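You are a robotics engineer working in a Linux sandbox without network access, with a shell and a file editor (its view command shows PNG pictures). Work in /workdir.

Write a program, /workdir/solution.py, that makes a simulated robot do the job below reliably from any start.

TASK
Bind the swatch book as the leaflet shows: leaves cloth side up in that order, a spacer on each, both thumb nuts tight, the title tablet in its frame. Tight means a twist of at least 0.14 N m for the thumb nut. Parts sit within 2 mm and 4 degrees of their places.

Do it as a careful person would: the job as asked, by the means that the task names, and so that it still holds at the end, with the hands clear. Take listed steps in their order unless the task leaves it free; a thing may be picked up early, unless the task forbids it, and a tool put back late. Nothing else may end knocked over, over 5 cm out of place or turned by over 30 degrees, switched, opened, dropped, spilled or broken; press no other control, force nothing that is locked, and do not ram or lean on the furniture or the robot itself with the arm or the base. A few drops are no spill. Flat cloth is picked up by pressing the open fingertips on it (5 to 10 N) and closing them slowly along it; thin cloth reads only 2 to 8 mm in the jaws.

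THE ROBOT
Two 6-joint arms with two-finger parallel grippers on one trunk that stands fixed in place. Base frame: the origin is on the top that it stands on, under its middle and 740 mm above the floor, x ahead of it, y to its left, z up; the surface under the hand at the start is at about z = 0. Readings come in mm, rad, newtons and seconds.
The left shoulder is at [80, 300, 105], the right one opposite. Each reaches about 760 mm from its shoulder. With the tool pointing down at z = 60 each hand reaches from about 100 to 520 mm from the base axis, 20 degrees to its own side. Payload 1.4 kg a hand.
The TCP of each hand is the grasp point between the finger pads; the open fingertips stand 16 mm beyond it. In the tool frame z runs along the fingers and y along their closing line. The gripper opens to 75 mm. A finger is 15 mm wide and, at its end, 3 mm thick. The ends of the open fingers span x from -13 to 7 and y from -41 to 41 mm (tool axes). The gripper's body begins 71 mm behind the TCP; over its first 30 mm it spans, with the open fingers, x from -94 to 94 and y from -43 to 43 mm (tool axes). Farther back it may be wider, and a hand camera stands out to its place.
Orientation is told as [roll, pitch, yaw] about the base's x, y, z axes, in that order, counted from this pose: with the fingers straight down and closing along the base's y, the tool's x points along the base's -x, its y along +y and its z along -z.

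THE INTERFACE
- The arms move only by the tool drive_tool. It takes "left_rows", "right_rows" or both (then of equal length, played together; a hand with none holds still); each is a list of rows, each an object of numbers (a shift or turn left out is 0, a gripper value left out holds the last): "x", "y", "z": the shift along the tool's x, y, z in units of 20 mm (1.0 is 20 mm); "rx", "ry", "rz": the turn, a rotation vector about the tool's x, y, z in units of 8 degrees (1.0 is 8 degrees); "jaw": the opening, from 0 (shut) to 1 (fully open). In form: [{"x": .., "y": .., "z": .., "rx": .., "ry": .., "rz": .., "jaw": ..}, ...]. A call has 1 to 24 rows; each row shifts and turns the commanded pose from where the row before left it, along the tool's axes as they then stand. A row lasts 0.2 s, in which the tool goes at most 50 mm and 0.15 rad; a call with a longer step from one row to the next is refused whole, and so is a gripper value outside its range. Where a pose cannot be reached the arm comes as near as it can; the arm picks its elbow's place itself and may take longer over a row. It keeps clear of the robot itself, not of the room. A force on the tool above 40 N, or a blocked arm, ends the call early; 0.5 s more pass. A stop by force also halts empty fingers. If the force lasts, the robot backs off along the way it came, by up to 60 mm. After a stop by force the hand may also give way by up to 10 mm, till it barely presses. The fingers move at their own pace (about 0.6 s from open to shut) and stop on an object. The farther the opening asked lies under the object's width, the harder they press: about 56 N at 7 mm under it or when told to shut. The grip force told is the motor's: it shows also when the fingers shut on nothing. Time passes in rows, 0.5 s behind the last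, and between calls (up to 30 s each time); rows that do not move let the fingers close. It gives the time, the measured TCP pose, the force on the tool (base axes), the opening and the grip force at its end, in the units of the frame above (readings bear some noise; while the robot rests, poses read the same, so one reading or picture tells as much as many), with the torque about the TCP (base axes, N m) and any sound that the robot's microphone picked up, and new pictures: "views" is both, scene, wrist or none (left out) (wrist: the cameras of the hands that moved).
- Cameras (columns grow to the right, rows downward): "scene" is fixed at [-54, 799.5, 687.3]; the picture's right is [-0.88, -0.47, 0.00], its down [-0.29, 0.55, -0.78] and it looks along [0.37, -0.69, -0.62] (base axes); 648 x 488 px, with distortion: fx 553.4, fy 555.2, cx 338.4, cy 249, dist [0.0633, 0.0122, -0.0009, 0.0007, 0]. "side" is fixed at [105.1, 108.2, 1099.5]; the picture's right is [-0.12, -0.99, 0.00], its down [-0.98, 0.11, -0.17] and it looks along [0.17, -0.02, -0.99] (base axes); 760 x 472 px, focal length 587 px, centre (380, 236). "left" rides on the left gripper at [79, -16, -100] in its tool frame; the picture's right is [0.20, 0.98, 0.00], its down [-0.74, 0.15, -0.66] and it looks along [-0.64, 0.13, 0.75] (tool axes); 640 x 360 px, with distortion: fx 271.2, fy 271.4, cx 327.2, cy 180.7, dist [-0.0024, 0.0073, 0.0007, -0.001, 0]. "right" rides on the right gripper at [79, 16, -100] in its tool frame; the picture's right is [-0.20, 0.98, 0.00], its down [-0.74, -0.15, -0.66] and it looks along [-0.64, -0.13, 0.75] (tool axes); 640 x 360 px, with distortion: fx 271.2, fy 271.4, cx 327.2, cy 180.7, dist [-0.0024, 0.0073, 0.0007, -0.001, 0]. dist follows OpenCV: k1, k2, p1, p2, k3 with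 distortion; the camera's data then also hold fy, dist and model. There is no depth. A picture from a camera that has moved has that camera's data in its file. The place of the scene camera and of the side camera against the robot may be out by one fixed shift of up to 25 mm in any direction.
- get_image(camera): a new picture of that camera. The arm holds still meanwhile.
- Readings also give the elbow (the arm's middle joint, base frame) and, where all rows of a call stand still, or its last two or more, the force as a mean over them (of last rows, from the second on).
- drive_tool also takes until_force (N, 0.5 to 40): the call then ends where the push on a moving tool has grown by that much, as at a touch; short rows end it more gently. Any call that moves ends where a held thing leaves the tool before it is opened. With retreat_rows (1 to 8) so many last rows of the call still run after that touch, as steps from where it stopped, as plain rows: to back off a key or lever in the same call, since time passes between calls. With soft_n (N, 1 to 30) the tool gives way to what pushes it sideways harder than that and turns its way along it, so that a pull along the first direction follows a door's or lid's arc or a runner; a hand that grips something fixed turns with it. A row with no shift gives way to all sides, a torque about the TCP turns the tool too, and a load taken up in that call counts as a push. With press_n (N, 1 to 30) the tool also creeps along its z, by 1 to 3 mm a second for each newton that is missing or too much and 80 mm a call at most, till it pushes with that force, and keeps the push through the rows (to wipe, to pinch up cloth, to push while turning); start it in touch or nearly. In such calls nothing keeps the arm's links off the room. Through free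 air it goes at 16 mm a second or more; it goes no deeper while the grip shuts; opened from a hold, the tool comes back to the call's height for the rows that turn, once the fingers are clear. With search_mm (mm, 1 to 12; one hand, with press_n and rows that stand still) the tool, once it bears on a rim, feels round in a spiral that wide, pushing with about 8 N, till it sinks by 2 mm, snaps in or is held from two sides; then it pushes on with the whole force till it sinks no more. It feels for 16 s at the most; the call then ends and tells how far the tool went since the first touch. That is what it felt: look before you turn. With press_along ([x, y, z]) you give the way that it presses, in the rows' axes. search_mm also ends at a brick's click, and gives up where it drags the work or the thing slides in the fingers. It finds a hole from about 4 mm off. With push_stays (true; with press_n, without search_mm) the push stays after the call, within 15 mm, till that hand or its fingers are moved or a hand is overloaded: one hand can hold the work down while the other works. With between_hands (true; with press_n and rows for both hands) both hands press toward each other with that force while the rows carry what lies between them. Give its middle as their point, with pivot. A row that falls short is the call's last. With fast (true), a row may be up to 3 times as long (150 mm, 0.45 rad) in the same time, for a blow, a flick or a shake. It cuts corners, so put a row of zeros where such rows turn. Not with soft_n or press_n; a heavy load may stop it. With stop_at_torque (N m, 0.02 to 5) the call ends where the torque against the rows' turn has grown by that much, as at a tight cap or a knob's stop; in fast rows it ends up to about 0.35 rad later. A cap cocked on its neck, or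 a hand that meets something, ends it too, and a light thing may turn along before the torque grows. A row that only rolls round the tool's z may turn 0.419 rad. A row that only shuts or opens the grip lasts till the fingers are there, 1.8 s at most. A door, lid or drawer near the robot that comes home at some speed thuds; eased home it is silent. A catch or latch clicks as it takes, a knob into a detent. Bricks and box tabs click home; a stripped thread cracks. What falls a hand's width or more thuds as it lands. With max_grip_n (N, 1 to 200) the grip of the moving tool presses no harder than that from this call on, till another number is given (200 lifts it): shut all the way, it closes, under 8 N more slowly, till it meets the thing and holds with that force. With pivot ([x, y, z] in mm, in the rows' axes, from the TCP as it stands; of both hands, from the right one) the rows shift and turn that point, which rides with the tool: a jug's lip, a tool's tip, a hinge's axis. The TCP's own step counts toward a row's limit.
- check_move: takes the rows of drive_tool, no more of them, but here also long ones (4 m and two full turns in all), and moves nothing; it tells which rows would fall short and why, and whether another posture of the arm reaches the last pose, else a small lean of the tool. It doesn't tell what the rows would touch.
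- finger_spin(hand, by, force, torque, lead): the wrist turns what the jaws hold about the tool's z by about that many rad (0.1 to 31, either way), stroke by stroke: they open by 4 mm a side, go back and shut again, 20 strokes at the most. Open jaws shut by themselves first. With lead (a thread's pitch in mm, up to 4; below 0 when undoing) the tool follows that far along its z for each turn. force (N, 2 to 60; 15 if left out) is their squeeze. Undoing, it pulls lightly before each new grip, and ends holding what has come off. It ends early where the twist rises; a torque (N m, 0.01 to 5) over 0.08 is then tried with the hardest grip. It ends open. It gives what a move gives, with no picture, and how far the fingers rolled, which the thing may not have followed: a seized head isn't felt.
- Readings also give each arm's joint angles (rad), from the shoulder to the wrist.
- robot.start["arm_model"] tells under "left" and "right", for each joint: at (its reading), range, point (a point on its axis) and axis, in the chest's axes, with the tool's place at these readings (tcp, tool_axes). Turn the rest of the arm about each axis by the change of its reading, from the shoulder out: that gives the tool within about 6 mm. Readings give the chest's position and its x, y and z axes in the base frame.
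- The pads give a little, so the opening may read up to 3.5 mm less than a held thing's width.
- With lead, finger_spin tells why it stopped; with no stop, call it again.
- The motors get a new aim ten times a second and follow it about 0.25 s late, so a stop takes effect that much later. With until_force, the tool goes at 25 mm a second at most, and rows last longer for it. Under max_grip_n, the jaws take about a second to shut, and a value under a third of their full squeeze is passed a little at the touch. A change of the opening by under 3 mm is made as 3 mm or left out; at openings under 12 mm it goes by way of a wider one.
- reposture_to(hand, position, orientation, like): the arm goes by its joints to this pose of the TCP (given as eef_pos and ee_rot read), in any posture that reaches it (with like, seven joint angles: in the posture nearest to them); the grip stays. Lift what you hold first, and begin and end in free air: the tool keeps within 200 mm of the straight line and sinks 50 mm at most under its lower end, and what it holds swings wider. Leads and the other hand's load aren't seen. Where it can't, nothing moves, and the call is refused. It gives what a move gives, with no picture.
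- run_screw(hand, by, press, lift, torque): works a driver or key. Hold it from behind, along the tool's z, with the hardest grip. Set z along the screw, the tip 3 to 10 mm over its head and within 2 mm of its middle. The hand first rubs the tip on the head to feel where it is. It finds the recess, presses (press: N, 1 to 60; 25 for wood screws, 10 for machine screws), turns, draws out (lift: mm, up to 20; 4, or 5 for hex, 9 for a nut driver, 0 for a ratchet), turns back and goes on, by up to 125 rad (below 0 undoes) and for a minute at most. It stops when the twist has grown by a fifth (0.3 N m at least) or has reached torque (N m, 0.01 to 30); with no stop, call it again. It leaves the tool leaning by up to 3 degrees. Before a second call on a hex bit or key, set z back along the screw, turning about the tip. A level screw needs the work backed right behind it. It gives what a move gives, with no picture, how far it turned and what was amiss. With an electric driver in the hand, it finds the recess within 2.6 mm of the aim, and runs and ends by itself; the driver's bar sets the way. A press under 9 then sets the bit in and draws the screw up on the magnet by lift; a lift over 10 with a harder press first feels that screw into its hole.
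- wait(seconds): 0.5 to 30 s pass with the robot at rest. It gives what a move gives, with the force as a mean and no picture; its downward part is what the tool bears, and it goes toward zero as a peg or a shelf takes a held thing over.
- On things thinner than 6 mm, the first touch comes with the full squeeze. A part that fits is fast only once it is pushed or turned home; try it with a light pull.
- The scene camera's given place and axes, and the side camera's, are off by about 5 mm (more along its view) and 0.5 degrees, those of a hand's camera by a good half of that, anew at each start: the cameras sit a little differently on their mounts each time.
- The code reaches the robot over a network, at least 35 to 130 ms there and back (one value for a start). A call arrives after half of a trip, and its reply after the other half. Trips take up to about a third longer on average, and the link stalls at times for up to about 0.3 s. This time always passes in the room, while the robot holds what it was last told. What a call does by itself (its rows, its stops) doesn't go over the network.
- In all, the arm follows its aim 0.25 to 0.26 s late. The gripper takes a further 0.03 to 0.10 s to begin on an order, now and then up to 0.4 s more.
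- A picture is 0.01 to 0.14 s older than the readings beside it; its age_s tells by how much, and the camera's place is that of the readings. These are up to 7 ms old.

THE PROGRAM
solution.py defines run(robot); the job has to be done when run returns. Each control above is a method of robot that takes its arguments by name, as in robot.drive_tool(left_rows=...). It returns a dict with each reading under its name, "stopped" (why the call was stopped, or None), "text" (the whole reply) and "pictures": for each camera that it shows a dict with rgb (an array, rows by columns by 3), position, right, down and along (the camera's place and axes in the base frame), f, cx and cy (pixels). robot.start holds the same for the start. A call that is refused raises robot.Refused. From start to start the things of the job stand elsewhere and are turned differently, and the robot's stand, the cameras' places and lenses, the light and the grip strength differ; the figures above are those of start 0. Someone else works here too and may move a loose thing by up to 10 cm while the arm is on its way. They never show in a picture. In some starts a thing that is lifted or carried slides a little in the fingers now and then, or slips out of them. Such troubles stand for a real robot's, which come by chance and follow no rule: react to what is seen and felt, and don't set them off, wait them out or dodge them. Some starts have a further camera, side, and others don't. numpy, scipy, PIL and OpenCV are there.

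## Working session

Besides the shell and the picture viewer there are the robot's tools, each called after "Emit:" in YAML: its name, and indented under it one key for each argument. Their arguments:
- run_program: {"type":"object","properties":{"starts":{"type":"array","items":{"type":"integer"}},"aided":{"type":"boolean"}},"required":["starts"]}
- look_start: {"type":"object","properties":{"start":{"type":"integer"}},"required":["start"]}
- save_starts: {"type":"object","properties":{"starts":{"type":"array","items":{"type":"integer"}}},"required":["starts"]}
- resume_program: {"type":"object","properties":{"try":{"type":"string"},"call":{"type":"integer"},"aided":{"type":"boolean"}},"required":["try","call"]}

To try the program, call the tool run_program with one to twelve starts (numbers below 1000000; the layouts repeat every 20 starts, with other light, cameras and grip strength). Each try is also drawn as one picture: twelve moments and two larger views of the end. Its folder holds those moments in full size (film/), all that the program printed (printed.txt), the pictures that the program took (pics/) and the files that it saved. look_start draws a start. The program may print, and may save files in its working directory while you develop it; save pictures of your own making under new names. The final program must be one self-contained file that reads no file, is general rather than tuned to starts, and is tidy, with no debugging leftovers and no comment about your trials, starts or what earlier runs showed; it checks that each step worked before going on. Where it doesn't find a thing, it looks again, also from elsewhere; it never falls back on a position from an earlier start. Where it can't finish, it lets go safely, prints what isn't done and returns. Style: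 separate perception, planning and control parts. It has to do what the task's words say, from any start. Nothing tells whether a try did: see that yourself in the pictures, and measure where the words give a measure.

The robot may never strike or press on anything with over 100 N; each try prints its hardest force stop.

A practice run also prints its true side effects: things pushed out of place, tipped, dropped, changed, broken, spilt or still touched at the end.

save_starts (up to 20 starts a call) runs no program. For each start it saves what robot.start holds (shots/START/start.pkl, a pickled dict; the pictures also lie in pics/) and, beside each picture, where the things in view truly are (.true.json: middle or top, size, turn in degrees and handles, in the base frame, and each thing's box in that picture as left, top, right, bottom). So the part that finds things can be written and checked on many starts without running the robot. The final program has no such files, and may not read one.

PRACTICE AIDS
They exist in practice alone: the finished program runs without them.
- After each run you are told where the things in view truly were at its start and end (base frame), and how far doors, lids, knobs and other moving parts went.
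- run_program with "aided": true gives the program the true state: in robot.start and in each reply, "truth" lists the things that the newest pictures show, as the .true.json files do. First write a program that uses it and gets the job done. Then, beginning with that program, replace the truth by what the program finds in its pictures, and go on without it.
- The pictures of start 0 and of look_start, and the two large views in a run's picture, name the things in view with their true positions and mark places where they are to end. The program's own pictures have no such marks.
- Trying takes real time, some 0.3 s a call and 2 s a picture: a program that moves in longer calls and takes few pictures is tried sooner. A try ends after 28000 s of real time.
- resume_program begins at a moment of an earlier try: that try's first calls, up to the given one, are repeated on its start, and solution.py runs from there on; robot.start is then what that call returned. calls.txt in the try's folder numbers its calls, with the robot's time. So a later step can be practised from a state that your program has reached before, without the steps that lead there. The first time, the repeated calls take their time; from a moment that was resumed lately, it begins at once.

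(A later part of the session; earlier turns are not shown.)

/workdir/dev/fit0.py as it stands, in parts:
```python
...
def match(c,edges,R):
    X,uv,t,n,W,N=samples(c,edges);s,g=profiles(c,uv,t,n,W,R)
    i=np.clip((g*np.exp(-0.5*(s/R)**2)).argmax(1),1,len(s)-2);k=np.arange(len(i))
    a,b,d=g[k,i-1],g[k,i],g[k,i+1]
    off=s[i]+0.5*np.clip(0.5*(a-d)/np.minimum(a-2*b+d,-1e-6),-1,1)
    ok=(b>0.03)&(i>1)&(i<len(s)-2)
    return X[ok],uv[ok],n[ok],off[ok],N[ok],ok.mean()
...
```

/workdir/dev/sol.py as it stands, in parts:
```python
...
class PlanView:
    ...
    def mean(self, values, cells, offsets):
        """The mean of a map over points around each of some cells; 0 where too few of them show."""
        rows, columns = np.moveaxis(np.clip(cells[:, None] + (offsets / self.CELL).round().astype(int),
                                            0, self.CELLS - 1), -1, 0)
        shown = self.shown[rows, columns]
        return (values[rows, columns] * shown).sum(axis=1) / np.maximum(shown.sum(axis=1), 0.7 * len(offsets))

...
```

```bash
cd /workdir && awk '/== screw/{p=1} p' runs/028_start34/log.txt | grep -v -E "jaws|twist" | sed -E 's/ +/ /g' | cut -c1-150 | head -120
```

```text
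560 == screw left nut t 870.7 [321.6 63. 42.3 0. 0. -44.4] 
 look 563 l [325. 61. 93.] innov [ 0.1 0.5 -0.2 -0. -0.2 0.2] n999 0.83 t1.4 F [-1.0, 0.9, -1.6]
 load 0.94 [324.6 61.5 73.4 0.2 -0.9 -43.7] dgrip [-0.1 0. -0.1 -0. 0. -0. ] slide 0.2 ERR [ 0.4 -0.2 -0.6] yaw -42.1/48.0 tilt 0.9/1
 look 567 l [322. 62. 74.] innov [-0.5 -0.3 -0.4 0. -0.1 -0.1] n979 0.79 t1.3 F [-1.0, 1.6, 0.1]
 load 0.31 [321.3 62.3 54.6 -0. -0.1 -44.6] dgrip [ 0. 0. -0. 0. -0. 0.] slide 0.0 ERR [ 0.2 -0.5 -0.4] yaw -43.0/47.0 tilt 0.1/1
 home_in 571 tries 4 [-0.74 -0.34 -1.16 -0.05 -0.09 0.1 ]
 look 573 l [324. 65. 69.] innov [-0.6 -0.2 0.2 0. -0.1 -0.1] n1009 0.85 t1.3 F [1.7, -1.5, 3.3]
 load 0.25 [322.7 65. 49.3 -0.1 -0.5 -44.4] dgrip [ 0. -0. -0. -0. -0. 0.] slide 0.0 ERR [ 0.5 0.2 -0.7] yaw -42.8/48.0 tilt 0.5/0
 PRESS 573 nut (0, 4) [-0.6 2.2 -0.6 -0.1 -0.5 0. ] tool xy [0.7 2.6] [[331.0, 74.0, 57.0]]
 home_in 578 tries 4 [ 0.04 0.64 -1.11 0.44 0.35 -0.13]
 look 580 l [323. 63. 69.] innov [ 0.4 0.5 -0.1 -0. 0.1 0.2] n919 0.82 t1.3 F [3.5, -3.2, 3.2]
 load 0.06 [322.4 64.1 49.1 0.2 0.2 -44.3] dgrip [ 0. -0. -0. 0. 0. -0.] slide 0.0 ERR [ 0.3 -0.7 -0.9] yaw -42.7/48.0 tilt 0.3/1
 PRESS 580 nut (0, 0) [-0.2 1.4 -0.9 0.2 0.2 0.1] tool xy [-0.1 0.8] [[331.0, 74.0, 57.0]]
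 home_in 585 tries 4 [ 1. -1.16 1.46 -0.28 -0.22 -0.04]
 look 587 l [323. 60. 67.] innov [-0.2 -0.4 -0.1 -0. 0. -0. ] n1034 0.76 t1.4 F [1.3, -1.3, 1.8]
 load -0.12 [322.4 60.7 47.4 -0.2 -0.4 -44.4] dgrip [ 0. -0. -0. -0. -0. 0.] slide 0.0 ERR [ 1.4 -1. -0.6] yaw -42.9/60.0 tilt 0.4/0
 PRESS 587 nut (0.9, 0) [ 2.2 -1. -2.6 -0.2 -0.4 -0.1] tool xy [-2. -1.1] [[330.0, 71.0, 55.0]]
 roll 588 1.00 -0.03->-0.92 True [321.3 60.4 67.5] F [2.3, -3.3, 3.2] T 0.04
 roll 593 4.20 1.96->-2.01 True [320.9 64.1 62.3] F [0.5, -2.4, 1.1] T 0.08
 roll 600 4.27 2.02->-2.02 True [321.5 63.6 65.9] F [3.4, -4.4, 0.9] T 0.08
 roll 608 4.27 2.02->-2.02 True [320.9 65.8 64. ] F [4.8, -5.8, 1.0] T 0.05
 roll 615 4.27 2.02->-2.02 True [322.4 66.5 63.8] F [-3.6, 2.0, -2.9] T 0.12
 roll 622 4.27 2.02->-2.01 True [322. 66.6 63.2] F [-2.0, 1.5, -0.6] T 0.12
 roll 630 4.26 2.01->-2.00 True [322.7 65.7 64.5] F [6.2, -7.0, 1.3] T 0.08
 roll 635 4.27 2.02->-2.02 True [321.3 67.3 64.1] F [3.3, -4.3, 1.6] T 0.12
 roll 639 4.26 2.01->-2.01 True [322. 67.3 64.1] F [4.4, -5.8, 1.8] T 0.09
 roll 643 4.26 2.01->-1.21 False [323.2 67.2 64.2] F [-1.0, 1.4, -1.4] T -0.02
 roll 649 0.12 1.96->1.86 True [323.1 63.5 62.8] F [-1.9, 1.2, 0.0] T 0.26
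 roll 653 0.04 1.85->1.83 True [322.2 63. 63. ] F [-1.0, 0.3, 1.6] T 0.23
 roll 657 0.04 1.82->1.78 True [322.6 62.5 63. ] F [-1.4, 1.8, -0.2] T 0.24
662 #### next nut t 1034.5 cpu 253
662 == pick left nut t 1034.5 [496.3 81.7 6. 0. 0. 0. ] tool [ 496.3 81.7 26.5 -180. 0. -120. ]
 look 666 l [479. 88. 64.] innov [ 0.2 0.3 -0. 0.1 0. -0. ] n393 0.29 t0.4 F [-1.3, -0.5, -0.7]
 measure nut 0.94 [505.3 80.7 6. 0. 0. 0. ] d [ 9. -1. 0. 0. 0. 0.] ERR [ 8.7 -1.1 0. ] yaw 1.6/127.0 tilt 0.0/0
Trying again: the nut is not where it was.
667 #### next nut t 1041.7 cpu 254
 look 672 l [512. 159. 88.] innov [-0.7 1.4 -2.5 -0. 0.7 -0.2] n930 0.70 t1.2 F [-1.0, 0.8, 0.4]
 look 674 l [449. 132. 91.] innov [ 0.3 0.8 0.8 0. -0.1 0.1] n165 0.80 t0.2 F [7.9, -2.4, 0.9]
 look 676 l [471. 74. 92.] innov [-0.1 0.2 -0.1 0. 0. 0.1] n155 0.28 t0.2 F [-5.4, 3.4, -2.5]
 FOUND nut [499.5 83.1 6. 0. 0. 0. ] ([(0.87), (0.77)], 3, (0.91), 0) ERR [2.8 1.1 0. ] yaw 1.6/127.0 tilt 0.0/0
 find_parts 3 t1.0 missing [] hints []
676 == pick left nut t 1061.1 [499.5 83.1 6. 0. 0. 0. ] tool [ 499.5 83.1 26.5 -180. 0. -90. ]
 look 680 l [497. 82. 67.] innov [-1.5 -0.2 0.5 -0.2 0. 0.1] n880 0.76 t0.7 F [4.3, -2.3, 1.0]
 measure nut 0.95 [500.6 81.9 6. 0. 0. 0. ] d [ 1.2 -1.2 0. 0. 0. 0. ] ERR [ 4. -0.1 0. ] yaw 1.6/127.0 tilt 0.0/0
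 look 683 l [501. 82. 39.] innov [ 0.7 -0.1 0.2 0.2 -0.1 0.1] n553 0.70 t0.5 F [-2.3, 1.1, 0.1]
 measure nut 0.90 [501.2 81.5 6. 0. 0. 0. ] d [ 0.6 -0.4 0. 0. 0. 0. ] ERR [ 4.6 -0.5 0. ] yaw 1.6/127.0 tilt 0.0/0
 look 687 l [500. 81. 41.] innov [ 0.4 0.2 -0.4 0.2 -0. 0. ] n478 0.72 t0.5 F [0.5, 0.6, 0.2]
 load 0.41 [500.5 82.7 21. 0.3 0.4 -0. ] dgrip [ 0. -0. -0. 0. -0. -0.] slide 0.0 ERR [ 4.8 -0.3 0. ] yaw 1.5/128.0 tilt 0.5/0
687 == screw left nut t 1075.4 [ 320.2 15. 42.3 0. 0. -139.9] 
 look 691 l [318. 16. 83.] innov [-1. -0.5 -4.1 -0.2 0. 0.5] n990 0.54 t1.5 F [2.5, -2.2, -0.3]
 load 0.94 [ 318.2 15.7 62.3 -0.9 -0.6 -138.7] dgrip [ 0.7 -0.2 0.5 -0. -0. 0. ] slide 0.9 ERR [-1.4 -1.3 -3.8] yaw -137.1/-11.0 tilt 1.1/1
 look 695 l [320. 16. 74.] innov [-0.3 -0. -0.4 -0. -0.1 0.2] n952 0.57 t1.4 F [-1.4, 1.6, -0.8]
 load 0.18 [ 320.3 15. 53.2 -0. 0.2 -139.9] dgrip [ 0. -0. -0. 0. 0. -0.] slide 0.0 ERR [-1.5 -1.9 -3.8] yaw -138.3/-12.0 tilt 0.2/1
 home_in 699 tries 4 [-0.52 -0.07 -0.77 0.21 -0.05 -0.14]
 look 701 l [322. 17. 70.] innov [-1.1 -0.2 0.2 0.2 0.1 -0.1] n988 0.60 t1.4 F [2.3, -3.7, 5.2]
 load 0.29 [ 322.3 16.6 49.1 0.1 0.1 -139.9] dgrip [ 0. 0. -0. -0. -0. 0.] slide 0.0 ERR [-1.5 -1.2 -3.9] yaw -138.3/-12.0 tilt 0.2/1
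 PRESS 701 nut (0, 4) [-2.7 0.2 -0.9 0.1 0.1 0. ] tool xy [-0.3 3.1] [[333.0, 73.0, 53.0], [334.0, 27.0, 60.0]]
 home_in 706 tries 4 [0.59 0.11 1.07 0.04 0.18 0.01]
 look 708 l [321. 15. 70.] innov [ 0.2 0.3 -0.3 0.1 -0. 0.1] n1042 0.58 t1.4 F [1.3, -1.7, 3.9]
 load 0.18 [ 321.3 15. 49.1 0.1 0. -139.6] dgrip [ 0. -0. -0. -0. 0. -0.] slide 0.0 ERR [-1.5 -1.8 -3.9] yaw -138.1/-12.0 tilt 0.1/1
 PRESS 708 nut (0, 0) [-0.9 0.7 -0.9 0.1 0. 0.2] tool xy [-0.7 0.6] [[333.0, 73.0, 53.0], [333.0, 26.0, 60.0]]
 home_in 713 tries 4 [ 0. -0.52 0.16 -0.06 -0.1 -0.1 ]
 look 715 l [320. 15. 69.] innov [-0.2 0.1 -0. 0. 0. 0.1] n1015 0.61 t1.4 F [0.7, -1.6, 2.0]
 load 0.03 [ 320. 14.3 48.2 0.3 0. -139.9] dgrip [ 0. -0. -0. 0. -0. 0.] slide 0.0 ERR [-1.8 -2.5 -2.8] yaw -138.3/-4.0 tilt 0.3/1
 PRESS 715 nut (0.9, 0) [ 0.6 0.4 -1.8 0.3 0. -0. ] tool xy [-0.3 -0.5] [[333.0, 74.0, 53.0], [332.0, 26.0, 58.0]]
 roll 716 1.00 -0.04->-0.94 True [320.2 16. 70.1] F [1.6, -3.5, 3.2] T 0.06
 roll 722 4.22 1.98->-2.04 True [322.5 18.2 63.2] F [3.1, -5.2, 0.3] T 0.07
 roll 729 4.29 2.04->-2.04 True [321.5 18.6 63.1] F [4.1, -6.4, 1.1] T 0.06
 roll 736 4.29 2.04->-2.03 True [322.4 18.6 64.3] F [4.6, -5.8, 0.4] T 0.12
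 roll 743 4.29 2.04->-2.04 True [321.8 17.9 63.1] F [5.1, -6.5, 1.1] T 0.09
 roll 751 4.29 2.04->-2.04 True [322.7 16.1 64.9] F [4.3, -4.9, 0.0] T 0.06
 roll 759 4.29 2.04->-2.04 True [322.8 17.8 64.6] F [3.0, -5.8, 2.6] T 0.05
 roll 763 4.29 2.04->-2.04 True [323. 18.1 63.9] F [2.0, -4.7, 2.1] T 0.09
 roll 769 4.29 2.04->-2.04 True [324.5 17.6 65.4] F [3.8, -7.4, 1.6] T 0.07
 roll 773 4.29 2.04->-2.03 True [321.1 16.6 64. ] F [-1.6, 4.1, -1.2] T 0.02
 roll 777 4.29 2.04->1.48 False [320.9 15.5 62.9] F [0.2, -1.5, 0.7] T -0.06
 roll 779 0.12 1.48->1.40 True [321.3 14.9 62.6] F [-1.2, 1.7, 0.1] T 0.19
 roll 783 0.07 1.40->1.34 True [321.6 15.1 62.8] F [-0.5, -0.5, -0.7] T 0.27
 roll 787 0.04 1.33->1.30 True [321.8 15.4 62.5] F [-4.8, 3.1, 0.1] T 0.41
792 #### next tablet t 1246.0 cpu 266
792 == pick left tablet t 1246.0 [446.4 57.1 14. 0. 0. -91.2] tool [ 446.4 57.1 31. -180. 0. 88.8]
 look 797 l [439. 60. 68.] innov [-2.7 0.3 -0.9 -0. 0.3 -0.3] n1333 0.84 t1.4 F [-0.2, -0.8, 0.8]
 measure tablet 0.89 [447.1 57.9 14. 0. 0. -91.6] d [ 0.7 0.8 -0. 0. -0. -0.4] ERR [ 1.1 0.5 -0.5] yaw -90.0/-90.0 tilt 0.0/0
 look 800 l [449. 59. 42.] innov [ 1.2 0.6 -0.1 0. -0.1 0. ] n1469 0.81 t1.5 F [1.2, -0.9, 0.3]
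 measure tablet 0.77 [446.8 56.9 14. 0. 0. -91.9] d [-0.3 -1. -0. 0. -0. -0.4] ERR [ 0.8 -0.5 -0.5] yaw -90.3/-90.0 tilt 0.0/0
 look 807 l [448. 56. 52.] innov [ 0.1 0.1 -0.3 0. 0.1 0. ] n1415 0.79 t1.3 F [-2.1, 2.2, -0.3]
 load 1.00 [448.2 56. 31.8 0.2 -0.1 -91.9] dgrip [ 0.5 -0.2 1.2 -0.1 -0. -0.2] ERR [ 1.3 -0.4 -1.7] yaw -90.3/-90.0 tilt 0.3/0
Trying again: the tablet sits askew in the fingers.
808 == put_down left tablet t 1269.5 [214.2 -6.3 6. 0. 0. -91.6] 
 look 812 l [214. -9. 45.] innov [ 0.4 0.3 -2.6 -0. 0.4 -0.1] n1036 0.66 t1.0 F [0.1, -1.1, 2.1]
 load 1.00 [213.7 -9.5 25. -0.1 -0.7 -91.6] dgrip [-0.1 0. 0.4 -0.1 -0.1 -0. ] ERR [ 0.6 -0.2 -1.5] yaw -90.0/-90.0 tilt 0.7/1
 look 818 l [216. -6. 63.] innov [ 0.5 -0.6 -0.7 0.1 0.2 0. ] n1102 0.68 t0.8 F [-2.0, 5.2, -1.8]
 measure tablet 0.88 [215.1 -5. 6. 0. 0. -91.5] d [ 0.9 1.3 -0. 0. -0. 0. ] ERR [-0.1 0.3 -0.5] yaw -90.0/-90.0 tilt 0.0/0
818 #### next tablet t 1281.3 cpu 273
818 == pick left tablet t 1281.3 [215.1 -5. 6. 0. 0. -91.5] tool [215.1 -5. 23. 180. -0. 88.5]
 look 823 l [215. -4. 64.] innov [-0.1 -0. -0.3 0.1 0.2 -0. ] n1100 0.65 t0.8 F [0.5, -1.2, -0.2]
 measure tablet 0.87 [215.3 -5.1 6. 0. 0. -91.6] d [ 0.2 -0.1 -0. 0. -0. -0. ] ERR [ 0.1 0.2 -0.5] yaw -90.0/-90.0 tilt 0.0/0
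 look 825 l [215. -6. 38.] innov [-0.1 -0.1 -0.5 -0.1 0.1 0.2] n1188 0.72 t0.7 F [-1.4, 1.2, 0.2]
 measure tablet 0.92 [215.2 -5.3 6. 0. 0. -91.5] d [-0.1 -0.2 -0. 0. -0. 0.1] ERR [ 0. 0.1 -0.5] yaw -89.9/-90.0 tilt 0.0/0
 look 831 l [216. -6. 39.] innov [ 0.3 0.1 -0.5 0.1 -0. -0. ] n1055 0.69 t1.3 F [0.9, -1.3, -0.9]
 load 0.95 [215.7 -6.1 21.7 -0.1 0.3 -91.4] dgrip [-0.2 -0.1 0.5 -0.1 -0.1 -0.1] ERR [-0.5 0.2 -1.8] yaw -89.9/-90.0 tilt 0.3/0
831 == seat left tablet t 1294.6 [318.5 -62.4 41.5 0. 0. -91.4] 
 look 834 l [325. -75. 87.] innov [-0.2 -0.3 0.1 0.2 -0.4 0.2] n288 0.83 t0.7 F [-4.8, 7.0, -4.2]
 load 1.00 [326. -75.9 69.4 2.3 -2.8 -91.3] dgrip [-0.1 -0. 0.3 -0.1 0. 0. ] ERR [0.6 0.6 0.9] yaw -89.7/-90.0 tilt 3.7/4
 look 838 l [320. -62. 69.] innov [-0.5 0.6 -0.1 0.1 0.1 0.1] n326 0.85 t0.8 F [0.0, -0.8, 1.7]
 load 1.00 [319.3 -62.3 51.8 0.3 -0.4 -91.2] dgrip [-0.1 0.1 -0. -0.1 -0.2 -0. ] ERR [-0.4 0.9 0.3] yaw -89.6/-90.0 tilt 0.5/1
 measure front cover 0.78 [320.3 38.8 37.9 0. -0. -92.6] d [-0.6 0.4 0.6 -0. -0. -1.2] ERR [-0.2 -0.1 -1.4] yaw -91.1/-91.0 tilt 0.0/1
 home_in 842 tries 4 [ 0.51 0.79 -0.05 0.08 0. 0.01]
 look 843 l [317. -60. 64.] innov [ 0.3 0.4 -0.4 0.1 0. 0.1] n336 0.81 t0.8 F [-2.2, 3.2, -0.9]
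 load 1.00 [316.9 -60.7 46.7 0.1 0.4 -92.5] dgrip [-0.3 0.1 0.2 -0.1 0.3 0. ] ERR [0.2 0.3 0.2] yaw -90.9/-91.0 tilt 0.4/1
 measure front cover 0.71 [320. 38.7 38.4 0. -0.1 -92.6] d [-0.4 -0. 0.5 -0. -0. 0.1] ERR [-0.5 -0.1 -0.9] yaw -91.0/-91.0 tilt 0.1/1
 home_in 848 tries 5 [ 0.23 -0.34 -0.89 0.2 0.04 -0.16]
 look 854 r [331. -37. 101.] innov [-0.1 0.3 -2.1 -0.6 -0.2 0. ] n569 0.64 t1.0 F [0.0, 0.8, 0.1]
 look 857 r [341. -61. 97.] innov [-0.1 0.5 -0.6 0. -0. 0. ] n749 0.69 t1.1 F [-6.9, -5.8, -3.1]
 look 859 r [330. -84. 97.] innov [-1.5 -0.3 -0.6 -0.4 0.9 -0.3] n627 0.76 t1.2 F [2.8, 1.4, 0.9]
 measure tablet 0.72 [315.7 -62.4 42.5 -0.9 -0.3 -93.2] d [ 0.2 -0.6 -0.2 -0.1 1. -0.7] ERR [ 0.1 -0.4 -0. ] yaw -91.7/-91.0 tilt 1.0/1
 SEATED 859 True [ 0.23 -0.59 -0.24 -0.14 0.95 -0.66] [([329.0, -11.0, 43.0], -91.0, 1), ([328.0, -53.0, 45.0], -91.0, 1)]
END 860 t 1341.0 cpu 282
```

```bash
cd /workdir && cat > dev/w4.py <<'E'
import re,glob,sys,numpy as np
np.set_printoptions(precision=1,suppress=True,linewidth=200)
num=lambda s:np.array([float(x) for x in re.findall(r'-?\d+\.?\d*',s)])
for f in sorted(glob.glob(f'/workdir/runs/{sys.argv[1]}_*/log.txt')):
    goal=None;D=[]
    for l in open(f):
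        if '== screw' in l: goal=num(l[l.index('['):])[:3]+(0,0,21)
        m=re.match(r' +roll \d+ (\S+) \S+ True (\[.*?\]) F (\[.*?\])',l)
        if m and float(m[1])>3: D.append(np.r_[num(m[2])-goal,num(m[3])])
    if D: D=np.array(D);print(f[14:-8],len(D),'mean',D.mean(0),'sd',D.std(0),'zmax',D[:,2].max().round(1))
E
python dev/w4.py 02[78]; grep -A45 "PRESS 597" runs/028_start38/log.txt | grep -E "look|load" | sed -E 's/ +/ /g' | cut -c1-140 | head -16;  grep -B9 "PRESS 597" runs/028_start38/log.txt | sed -E 's/ +/ /g' | cut -c1-140
```

```text
027_start13 16 mean [ 0.1 -0.7 -0.3  1.3 -1.4  0.8] sd [0.8 0.6 0.4 3.6 3.2 0.8] zmax 0.4
027_start15 16 mean [-1.1 -0.3  0.5  1.7 -1.6  0.7] sd [0.5 0.7 0.5 2.6 2.  0.9] zmax 1.4
027_start16 17 mean [-0.7  0.1  0.   0.7 -1.5  1.4] sd [0.7 0.4 0.8 3.  2.9 1.4] zmax 1.2
027_start19 16 mean [-0.3  0.5  0.5  1.6 -2.7  0.6] sd [0.6 0.4 0.6 3.  3.4 0.7] zmax 1.8
027_start21 16 mean [-3.1 -1.9  0.2  4.  -4.2  0.4] sd [0.9 0.7 0.5 2.8 2.9 0.5] zmax 0.9
027_start31 16 mean [-1.1 -0.8  0.   2.1 -2.5  0.6] sd [0.6 0.5 0.9 2.9 3.9 0.7] zmax 1.9
027_start32 16 mean [ 0.6 -0.6  0.8  2.5 -3.3  0.9] sd [0.6 0.5 0.4 1.8 2.2 0.7] zmax 1.6
027_start4 16 mean [ 0.3 -0.7 -0.5  2.6 -3.1  0.2] sd [0.5 0.5 0.9 1.6 1.4 0.5] zmax 1.0
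027_start46 16 mean [ 1.   0.3  0.1  0.9 -1.6  0.3] sd [0.6 0.7 0.6 2.7 2.5 0.7] zmax 1.2
027_start8 16 mean [-0.4 -0.9 -0.4 -0.2 -0.4  0.9] sd [0.6 0.5 0.6 2.8 2.6 0.9] zmax 0.5
028_start20 16 mean [-1.9 -2.2 -0.6  2.6 -1.7  1.1] sd [0.5 0.5 0.4 3.4 2.5 1. ] zmax 0.2
028_start21 16 mean [-1.8 -0.9  0.5  1.9 -2.2 -0.1] sd [0.7 0.4 1.1 2.4 3.2 0.4] zmax 2.6
028_start22 16 mean [-0.8 -0.7 -0.3  2.7 -2.3  1.5] sd [1.  0.7 0.7 2.5 1.8 0.9] zmax 0.9
028_start23 16 mean [-2.2 -1.8 -0.1  1.1 -0.7  0.6] sd [0.8 0.8 0.7 3.5 3.6 0.7] zmax 1.2
028_start25 17 mean [-0.6 -0.3 -0.7  3.3 -2.6  1.2] sd [0.5 0.4 0.6 2.4 1.9 0.8] zmax 0.6
028_start27 16 mean [-1.4  0.3 -0.1  2.2 -2.9  0.4] sd [0.5 0.2 0.5 2.8 3.1 0.8] zmax 1.0
028_start29 16 mean [-1.7 -1.2  0.   2.1 -1.8  0.6] sd [0.5 0.4 0.5 2.4 2.6 0.8] zmax 0.8
028_start30 16 mean [-1.1 -1.2 -1.1  1.5 -1.5  0.7] sd [0.7 0.6 0.6 3.7 3.5 0.9] zmax 0.2
028_start34 17 mean [ 1.3  2.8  0.7  2.7 -4.   0.7] sd [1.3 1.1 0.9 2.7 3.3 1.3] zmax 2.6
028_start38 16 mean [-0.9 -0.2  0.1  2.1 -2.1  0.5] sd [0.6 0.5 0.4 2.6 2.3 0.7] zmax 0.8
028_start43 16 mean [-1.7 -1.4  0.4  2.5 -1.5  0.5] sd [0.6 0.2 0.5 3.1 3.3 0.8] zmax 1.1
028_start57 16 mean [ 1.6  0.7  0.5  0.8 -1.6  2.2] sd [0.9 0.6 0.5 2.5 2.3 1.1] zmax 1.9
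 look 604 l [336. 125. 69.] innov [ 0.6 0.2 -0.2 -0.1 0. 0.1] n1114 0.83 t1.3 F [-0.1, 0.5, 0.5]
 load 0.09 [335.9 125.5 49.1 -0.3 -0.3 -31.6] dgrip [-0. 0. 0. -0. 0. -0.] slide 0.0 ERR [-0.2 -0.2 0.1] yaw -32.1/-43.0 tilt 0.4/2
 look 611 l [335. 125. 69.] innov [ 0.4 -0.2 0.1 -0.1 0. 0. ] n1215 0.84 t1.3 F [-1.9, 1.7, 2.2]
 load -0.07 [334.9 124.8 48.9 -0.2 -0.5 -31.8] dgrip [-0. 0. 0. -0. 0. 0.] slide 0.0 ERR [-0.2 0.1 0.9] yaw -32.3/-50.0 tilt 0.5/0
 look 618 l [336. 126. 69.] innov [ 0.2 -0.4 -0.2 -0.1 0. 0.1] n1193 0.81 t1.3 F [2.2, -1.7, 0.6]
 load 0.07 [335.5 125.6 49. 0. -0.1 -31.8] dgrip [-0. 0. 0. 0. 0. 0.] slide 0.0 ERR [-0.5 -0.2 1. ] yaw -32.4/-50.0 tilt 0.1/0
 look 625 l [336. 126. 70.] innov [-0.2 -0.3 0. -0. 0.1 -0. ] n1103 0.83 t1.4 F [1.2, -1.2, -0.6]
 load 0.10 [335.5 125.8 49.5 -0.1 -0.2 -31.8] dgrip [ 0. 0. 0. -0. 0. 0.] slide 0.0 ERR [-0.6 0.1 0.5] yaw -32.4/-50.0 tilt 0.2/0
 look 632 l [335. 126. 69.] innov [ 0.4 0.1 0.1 -0. 0. -0.1] n1175 0.84 t1.0 F [0.7, -0.5, 1.9]
 load -0.00 [335.2 125.6 49. -0.1 -0.4 -31.7] dgrip [-0. 0. 0. -0. 0. 0.] slide 0.0 ERR [ 0.2 -0.1 1. ] yaw -32.2/-49.0 tilt 0.4/0
 look 639 l [335. 126. 69.] innov [ 0.3 -0.2 -0. -0. 0. 0.1] n1016 0.76 t1.3 F [2.9, -2.1, 1.1]
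 load 0.04 [334.9 125.8 49.2 -0.2 -0.8 -32. ] dgrip [ 0. 0. 0. -0. -0. 0.] slide 0.0 ERR [-0.2 0.2 0.2] yaw -32.5/-46.0 tilt 0.8/1
 look 646 l [338. 124. 70.] innov [ 0.5 0.1 0.1 -0. 0. 0.1] n1061 0.86 t1.3 F [4.3, -1.6, 5.6]
 load 0.24 [337.5 124. 50.3 -0. -0.3 -31.6] dgrip [-0. -0. 0. -0. -0. -0.] slide 0.0 ERR [-0.6 0.2 0.3] yaw -32.2/-46.0 tilt 0.3/1
 look 651 l [231. 4. 46.] innov [ 0.1 -0.2 -2. 0.4 -0.1 0.1] n524 0.71 t0.9 F [0.4, -0.5, 0.7]
 load 0.32 [ 231.7 5. 26.4 0.2 0.9 -120.9] dgrip [-0. 0. 0. 0. -0. -0.] slide 0.0 ERR [-0.5 -0.9 3.4] yaw -121.4/-138.0 tilt 1.0/6
 load 0.92 [232.5 8.4 21.8 0.2 0. 0.4] dgrip [ 0.3 -0.1 0.2 0. 0. 0. ] slide 0.4 ERR [ 0.4 -0.4 -1.2] yaw -0.1/-11.0 tilt 0.2/0
585 == screw left nut t 885.5 [335.4 126.1 42.3 0. 0. -31.8] 
 look 588 l [334. 123. 94.] innov [-1. -1.2 0.9 -0.2 -0.4 0. ] n1020 0.82 t0.8 F [-5.1, 3.3, -2.3]
 load 0.91 [334.2 122.5 73.7 0.1 -0.9 -31.8] dgrip [-0.1 0. -0.1 -0. 0. -0. ] slide 0.1 ERR [ 0. -0.2 -1.3] yaw -32.3/-43.0 tilt 0.9/1
 look 591 l [336. 126. 75.] innov [ 0.9 0.4 0. -0. -0.1 0. ] n1032 0.83 t1.2 F [-0.3, -0.2, 0.7]
 load 0.42 [336.3 126.6 54.1 -0. -0.1 -31.6] dgrip [-0. 0. -0. -0. -0. 0.] slide 0.0 ERR [ 0.2 -0.2 -0.9] yaw -32.2/-43.0 tilt 0.1/0
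 home_in 595 tries 4 [-0.06 -0.31 -0.98 0.16 -0.09 -0.31]
 look 597 l [339. 129. 69.] innov [ 0. -0.1 0.1 -0. 0. 0.1] n1086 0.80 t1.4 F [0.5, -0.4, 2.7]
 load 0.39 [339.1 128.5 48.7 0.1 -0.4 -32.1] dgrip [-0. 0. -0. -0. -0. -0.] slide 0.0 ERR [ 0. -0.3 -1.3] yaw -32.6/-43.0 tilt 0.4/0
 PRESS 597 nut (0, 4) [ 1.9 4. -1.3 0.1 -0.4 -0.3] tool xy [-1.7 4. ] [[334.0, 124.0, 57.0]]
```

```bash
cd /workdir && awk '/#### next nut/{c++} c>=2' runs/028_start23/log.txt | grep -v -E "twist|roll|home_in|look" | sed -E 's/ +/ /g' | cut -c1-170 | head -52; for s in 22 38; do grep -B4 -A7 "nut is not where" runs/028_start$s/log.txt | sed -E 's/ +/ /g' | cut -c1-150; done
```

```text
681 #### next nut t 1064.5 cpu 211
681 == pick right nut t 1064.5 [ 575.4 -276.9 14. 180. 0. 180. ] tool [ 572.4 -282. 17.9 -180. 38. -120. ]
 measure nut 0.92 [ 574.5 -277.1 14. 180. 0. 180. ] d [-0.9 -0.2 0. 0. 0. 0. ] ERR [-1.1 -0.4 0. ] yaw 179.2/-133.0 tilt 180.0/180
 measure nut 0.90 [ 574.1 -278. 14. 180. 0. 180. ] d [-0.4 -0.9 0. 0. 0. 0. ] ERR [-1.5 -1.2 0. ] yaw 179.2/-133.0 tilt 180.0/180
 jaws 692 20.6 33.9
 load 0.81 [ 573. -277.5 28. 179.9 -0.7 179.9] dgrip [ 0. -0. -0. 0. -0. 0.] slide 1.2 ERR [-0.7 -1.8 -0. ] yaw 179.2/-134.0 tilt 179.3/179
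694 == put_down right nut t 1085.5 [ 256.7 -33.9 19.5 -106.1 -29. 38.7] 
 load 0.93 [ 255.7 -33.2 42.3 -107. -29.2 39.4] dgrip [ 0.5 0.1 0.4 0. 0. -0. ] slide 0.7 ERR [0.1 0.7 4.6] yaw 38.6/78.0 tilt 104.8/105
705 #### next nut t 1105.0 cpu 214
 FOUND nut [ 251.5 -37.9 16.8 -120. 90. 0. ] ([(0.65), (0.54)], 3, (0.79), 90) ERR [-0.2 0.2 -0.2] yaw 119.2/-149.0 tilt 90.0/90
 find_parts 3 t1.0 missing [] hints []
713 == pick left nut t 1121.0 [ 251.5 -37.9 16.8 -120. 90. 0. ] tool [243.9 -24.8 28.9 180. 38. 120. ]
 measure nut 0.94 [ 251.8 -39.6 16.8 -120. 90. 0. ] d [ 0.3 -1.6 0. 0. 0. 0. ] ERR [ 0.1 -1.4 -0.2] yaw 119.2/-149.0 tilt 90.0/90
 measure nut 0.88 [ 251.3 -38.7 16.8 -120. 90. 0. ] d [-0.5 0.8 0. 0. 0. 0. ] ERR [-0.4 -0.6 -0.2] yaw 119.2/-149.0 tilt 90.0/90
 jaws 723 20.6 34.2
 load 0.89 [249.5 -36.5 33.2 -11.7 89.3 108.2] dgrip [-0.6 0.1 -0.5 -0. 0. -0. ] slide 0.8 ERR [-0.2 -0.2 0.3] yaw 107.5/-150.0 tilt 89.3/90
725 == put_down left nut t 1142.2 [251.3 7.1 7.6 -0. 14. 30.8] 
 STOPPED 726 drive_tool stopped in row 3 (left hand): the held thing left the tool; the commanded pose is now the measured one
Trying again: the nut slipped out of the fingers.
726 #### next nut t 1145.0 cpu 221
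 FOUND nut [ 248.3 -34.1 16.8 -120. 90. 0. ] ([(0.5), (0.39)], 3, (0.86), 90) ERR [-0.4 0.1 -0.2] yaw 119.2/-150.0 tilt 90.0/90
 find_parts 3 t1.1 missing [] hints []
734 == pick left nut t 1165.8 [ 248.3 -34.1 16.8 -120. 90. 0. ] tool [240.7 -20.9 28.9 180. 38. 120. ]
 measure nut 0.93 [ 248.6 -35.4 16.8 -120. 90. 0. ] d [ 0.3 -1.3 0. 0. 0. 0. ] ERR [-0.1 -1.2 -0.2] yaw 119.2/-150.0 tilt 90.0/90
 measure nut 0.91 [ 248.4 -34.9 16.8 -120. 90. 0. ] d [-0.2 0.5 0. 0. 0. 0. ] ERR [-0.3 -0.7 -0.2] yaw 119.2/-150.0 tilt 90.0/90
 jaws 745 20.6 33.4
 STOPPED 746 drive_tool stopped in row 4 (left hand): the held thing left the tool; the commanded pose is now the measured one
Trying again: the nut slipped out of the fingers.
747 #### next nut t 1191.5 cpu 227
 FOUND nut [ 249.1 -30.7 16.8 -130. 90. 0. ] ([(0.69), (0.55)], 3, (0.83), 90) ERR [-0.5 -0.2 -0.2] yaw 129.2/-136.0 tilt 90.0/90
 find_parts 3 t1.1 missing [] hints []
755 == pick left nut t 1212.6 [ 249.1 -30.7 16.8 -130. 90. 0. ] tool [239.4 -19.1 28.9 180. 38. 130. ]
 measure nut 0.94 [ 249.4 -31.6 16.8 -130. 90. 0. ] d [ 0.3 -0.9 0. 0. 0. 0. ] ERR [-0.2 -1.1 -0.2] yaw 129.2/-136.0 tilt 90.0/90
 measure nut 0.85 [ 248.2 -30.3 16.8 -130. 90. 0. ] d [-1.2 1.4 0. 0. 0. 0. ] ERR [-1.4 0.3 -0.2] yaw 129.2/-136.0 tilt 90.0/90
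 jaws 769 21.0 34.4
 load 0.90 [247.5 -27.5 32. -13.8 89.3 116.2] dgrip [-0.2 0.1 -0.2 -0. 0. 0. ] slide 0.3 ERR [-1.1 0.1 0.1] yaw 115.4/-145.0 tilt 89.4/89
771 == put_down left nut t 1238.5 [251.3 7.1 7.6 -0. 14. 30.8] 
 load 0.97 [251.2 7.6 26.6 -0.1 14. 31.2] dgrip [-0.4 0.1 -0.3 -0. 0. 0. ] slide 0.6 ERR [-0. -0.5 -0.6] yaw 30.4/-165.0 tilt 14.0/14
780 #### next nut t 1253.5 cpu 236
 FOUND nut [251. 7. 6. 0. 0. 0.] ([(0.9), (0.89)], 3, (0.93), 0) ERR [0.3 0.1 0. ] yaw -0.8/-165.0 tilt 0.0/0
 find_parts 3 t1.1 missing [] hints []
788 == pick left nut t 1275.7 [251. 7. 6. 0. 0. 0.] tool [251. 7. 26.5 180. 0. 180. ]
 measure nut 0.00 [251. 7. 6. 0. 0. 0.] d [0. 0. 0. 0. 0. 0.] ERR [-30.7 70.1 0. ] yaw -0.8/-163.0 tilt 0.0/0
Trying again: the nut is not where it was.
794 #### next nut t 1290.1 cpu 240
 FOUND nut [284.9 -67. 6. 0. 0. 0. ] ([(0.98), (0.68)], 3, (0.94), 0) ERR [ 0.2 -0.4 0. ] yaw -0.8/-163.0 tilt 0.0/0
 find_parts 3 t0.9 missing [] hints []
803 == pick left nut t 1311.7 [284.9 -67. 6. 0. 0. 0. ] tool [ 284.9 -67. 26.5 180. 0. -150. ]
 measure nut 0.92 [284.9 -67. 6. 0. 0. 0. ] d [-0. -0. 0. 0. 0. 0.] ERR [ 0.2 -0.4 0. ] yaw -0.8/-163.0 tilt 0.0/0
 measure nut 0.89 [284.8 -67.4 6. 0. 0. 0. ] d [-0.1 -0.4 0. 0. 0. 0. ] ERR [ 0.1 -0.8 0. ] yaw -0.8/-163.0 tilt 0.0/0
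 jaws 812 20.6 34.7
 load 0.88 [284.3 -65.5 20.3 0.6 0.4 0.1] dgrip [ 0.4 -0.1 0.3 -0. 0. 0. ] slide 0.5 ERR [ 0.6 0.1 -0.7] yaw -0.7/-163.0 tilt 0.7/1
667 #### next nut t 1026.9 cpu 203
667 == pick left nut t 1026.9 [243.2 -67.4 6. 0. 0. 0. ] tool [243.2 -67.4 26.5 180. 0. 180. ]
 look 671 l [245. -68. 67.] innov [ 1. 0.9 -1.9 0.1 -0.2 0.2] n1038 0.78 t1.0 F [0.5, -0.3, 1.2] GONE nut
 measure nut 0.00 [243.2 -67.4 6. 0. 0. 0. ] d [0. 0. 0. 0. 0. 0.] ERR [-24.8 45.6 0. ] yaw -0.7/-171.0 tilt 0.0/0
Trying again: the nut is not where it was.
672 #### next nut t 1033.6 cpu 204
 look 675 r [206. -81. 90.] innov [ 0.7 -0.7 -0.8 0.1 -0.4 -0.1] n608 0.91 t0.5 F [0.7, 0.5, 0.7]
 look 678 r [ 266. -100. 90.] innov [-0.2 -0.1 -0.1 -0.1 -0.2 -0.2] n251 0.87 t0.2 F [-1.0, -3.5, 0.4]
 look 680 r [ 231. -103. 88.] innov [-0.6 1.1 -0.1 -0.1 -0.1 0.2] n275 0.83 t0.4 F [0.8, 1.6, 0.7]
 FOUND nut [ 274.6 -124. 6. 0. 0. 0. ] ([(0.7), (0.67)], 3, (0.92), 0) ERR [-0.1 -0.3 0. ] yaw -0.7/-171.0 tilt 0.0/0
 find_parts 3 t1.0 missing [] hints []
680 == pick left nut t 1053.0 [ 274.6 -124. 6. 0. 0. 0. ] tool [ 274.6 -124. 26.5 180. 0. -0. ]
520 #### next nut t 756.8 cpu 168
520 == pick right nut t 756.8 [486.9 -31.7 6. 0. 0. 0. ] tool [486.9 -31.7 26.5 180. 0. -30. ]
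 look 526 r [484. -33. 61.] innov [-1.8 -0.1 -2.4 -0. 0.4 0.1] n616 0.69 t0.6 F [3.4, 2.5, 1.5] GONE nut
 measure nut 0.00 [486.9 -31.7 6. 0. 0. 0. ] d [0. 0. 0. 0. 0. 0.] ERR [-19.6 -59.8 0. ] yaw -0.5/87.0 tilt 0.0/0
Trying again: the nut is not where it was.
527 #### next nut t 775.2 cpu 171
 look 531 r [405. -22. 87.] innov [ 0.1 -0.7 -0. -0. 0. -0. ] n290 0.89 t0.4 F [0.1, -1.2, -0.9]
 look 533 r [431. -85. 90.] innov [-0.9 0.2 -0.1 -0.1 -0.2 0.2] n353 0.86 t0.5 F [2.8, 1.1, 1.1]
 look 535 r [ 500. -107. 93.] innov [-0.2 0.1 -0.5 -0. 0.2 0.1] n727 0.75 t0.9 F [1.0, 1.2, 0.7]
 find_parts 3 t0.9 missing ['nut'] hints [(0.61, 'nut', [507.0, 29.0, 13.0]), (0.43, 'nut', [507.0, 29.0, 13.0]), (0.36, 'nut', [506.0, 28.0, 13.0]), 
 look 539 l [514. 143. 91.] innov [0.1 0.9 0.9 0. 0.1 0.1] n835 0.86 t0.9 F [0.1, 0.2, 0.2]
 look 541 l [463. 74. 88.] innov [ 0.1 0.4 -0.1 -0.1 -0.2 0. ] n269 0.93 t0.3 F [8.5, -3.7, 1.8]
```

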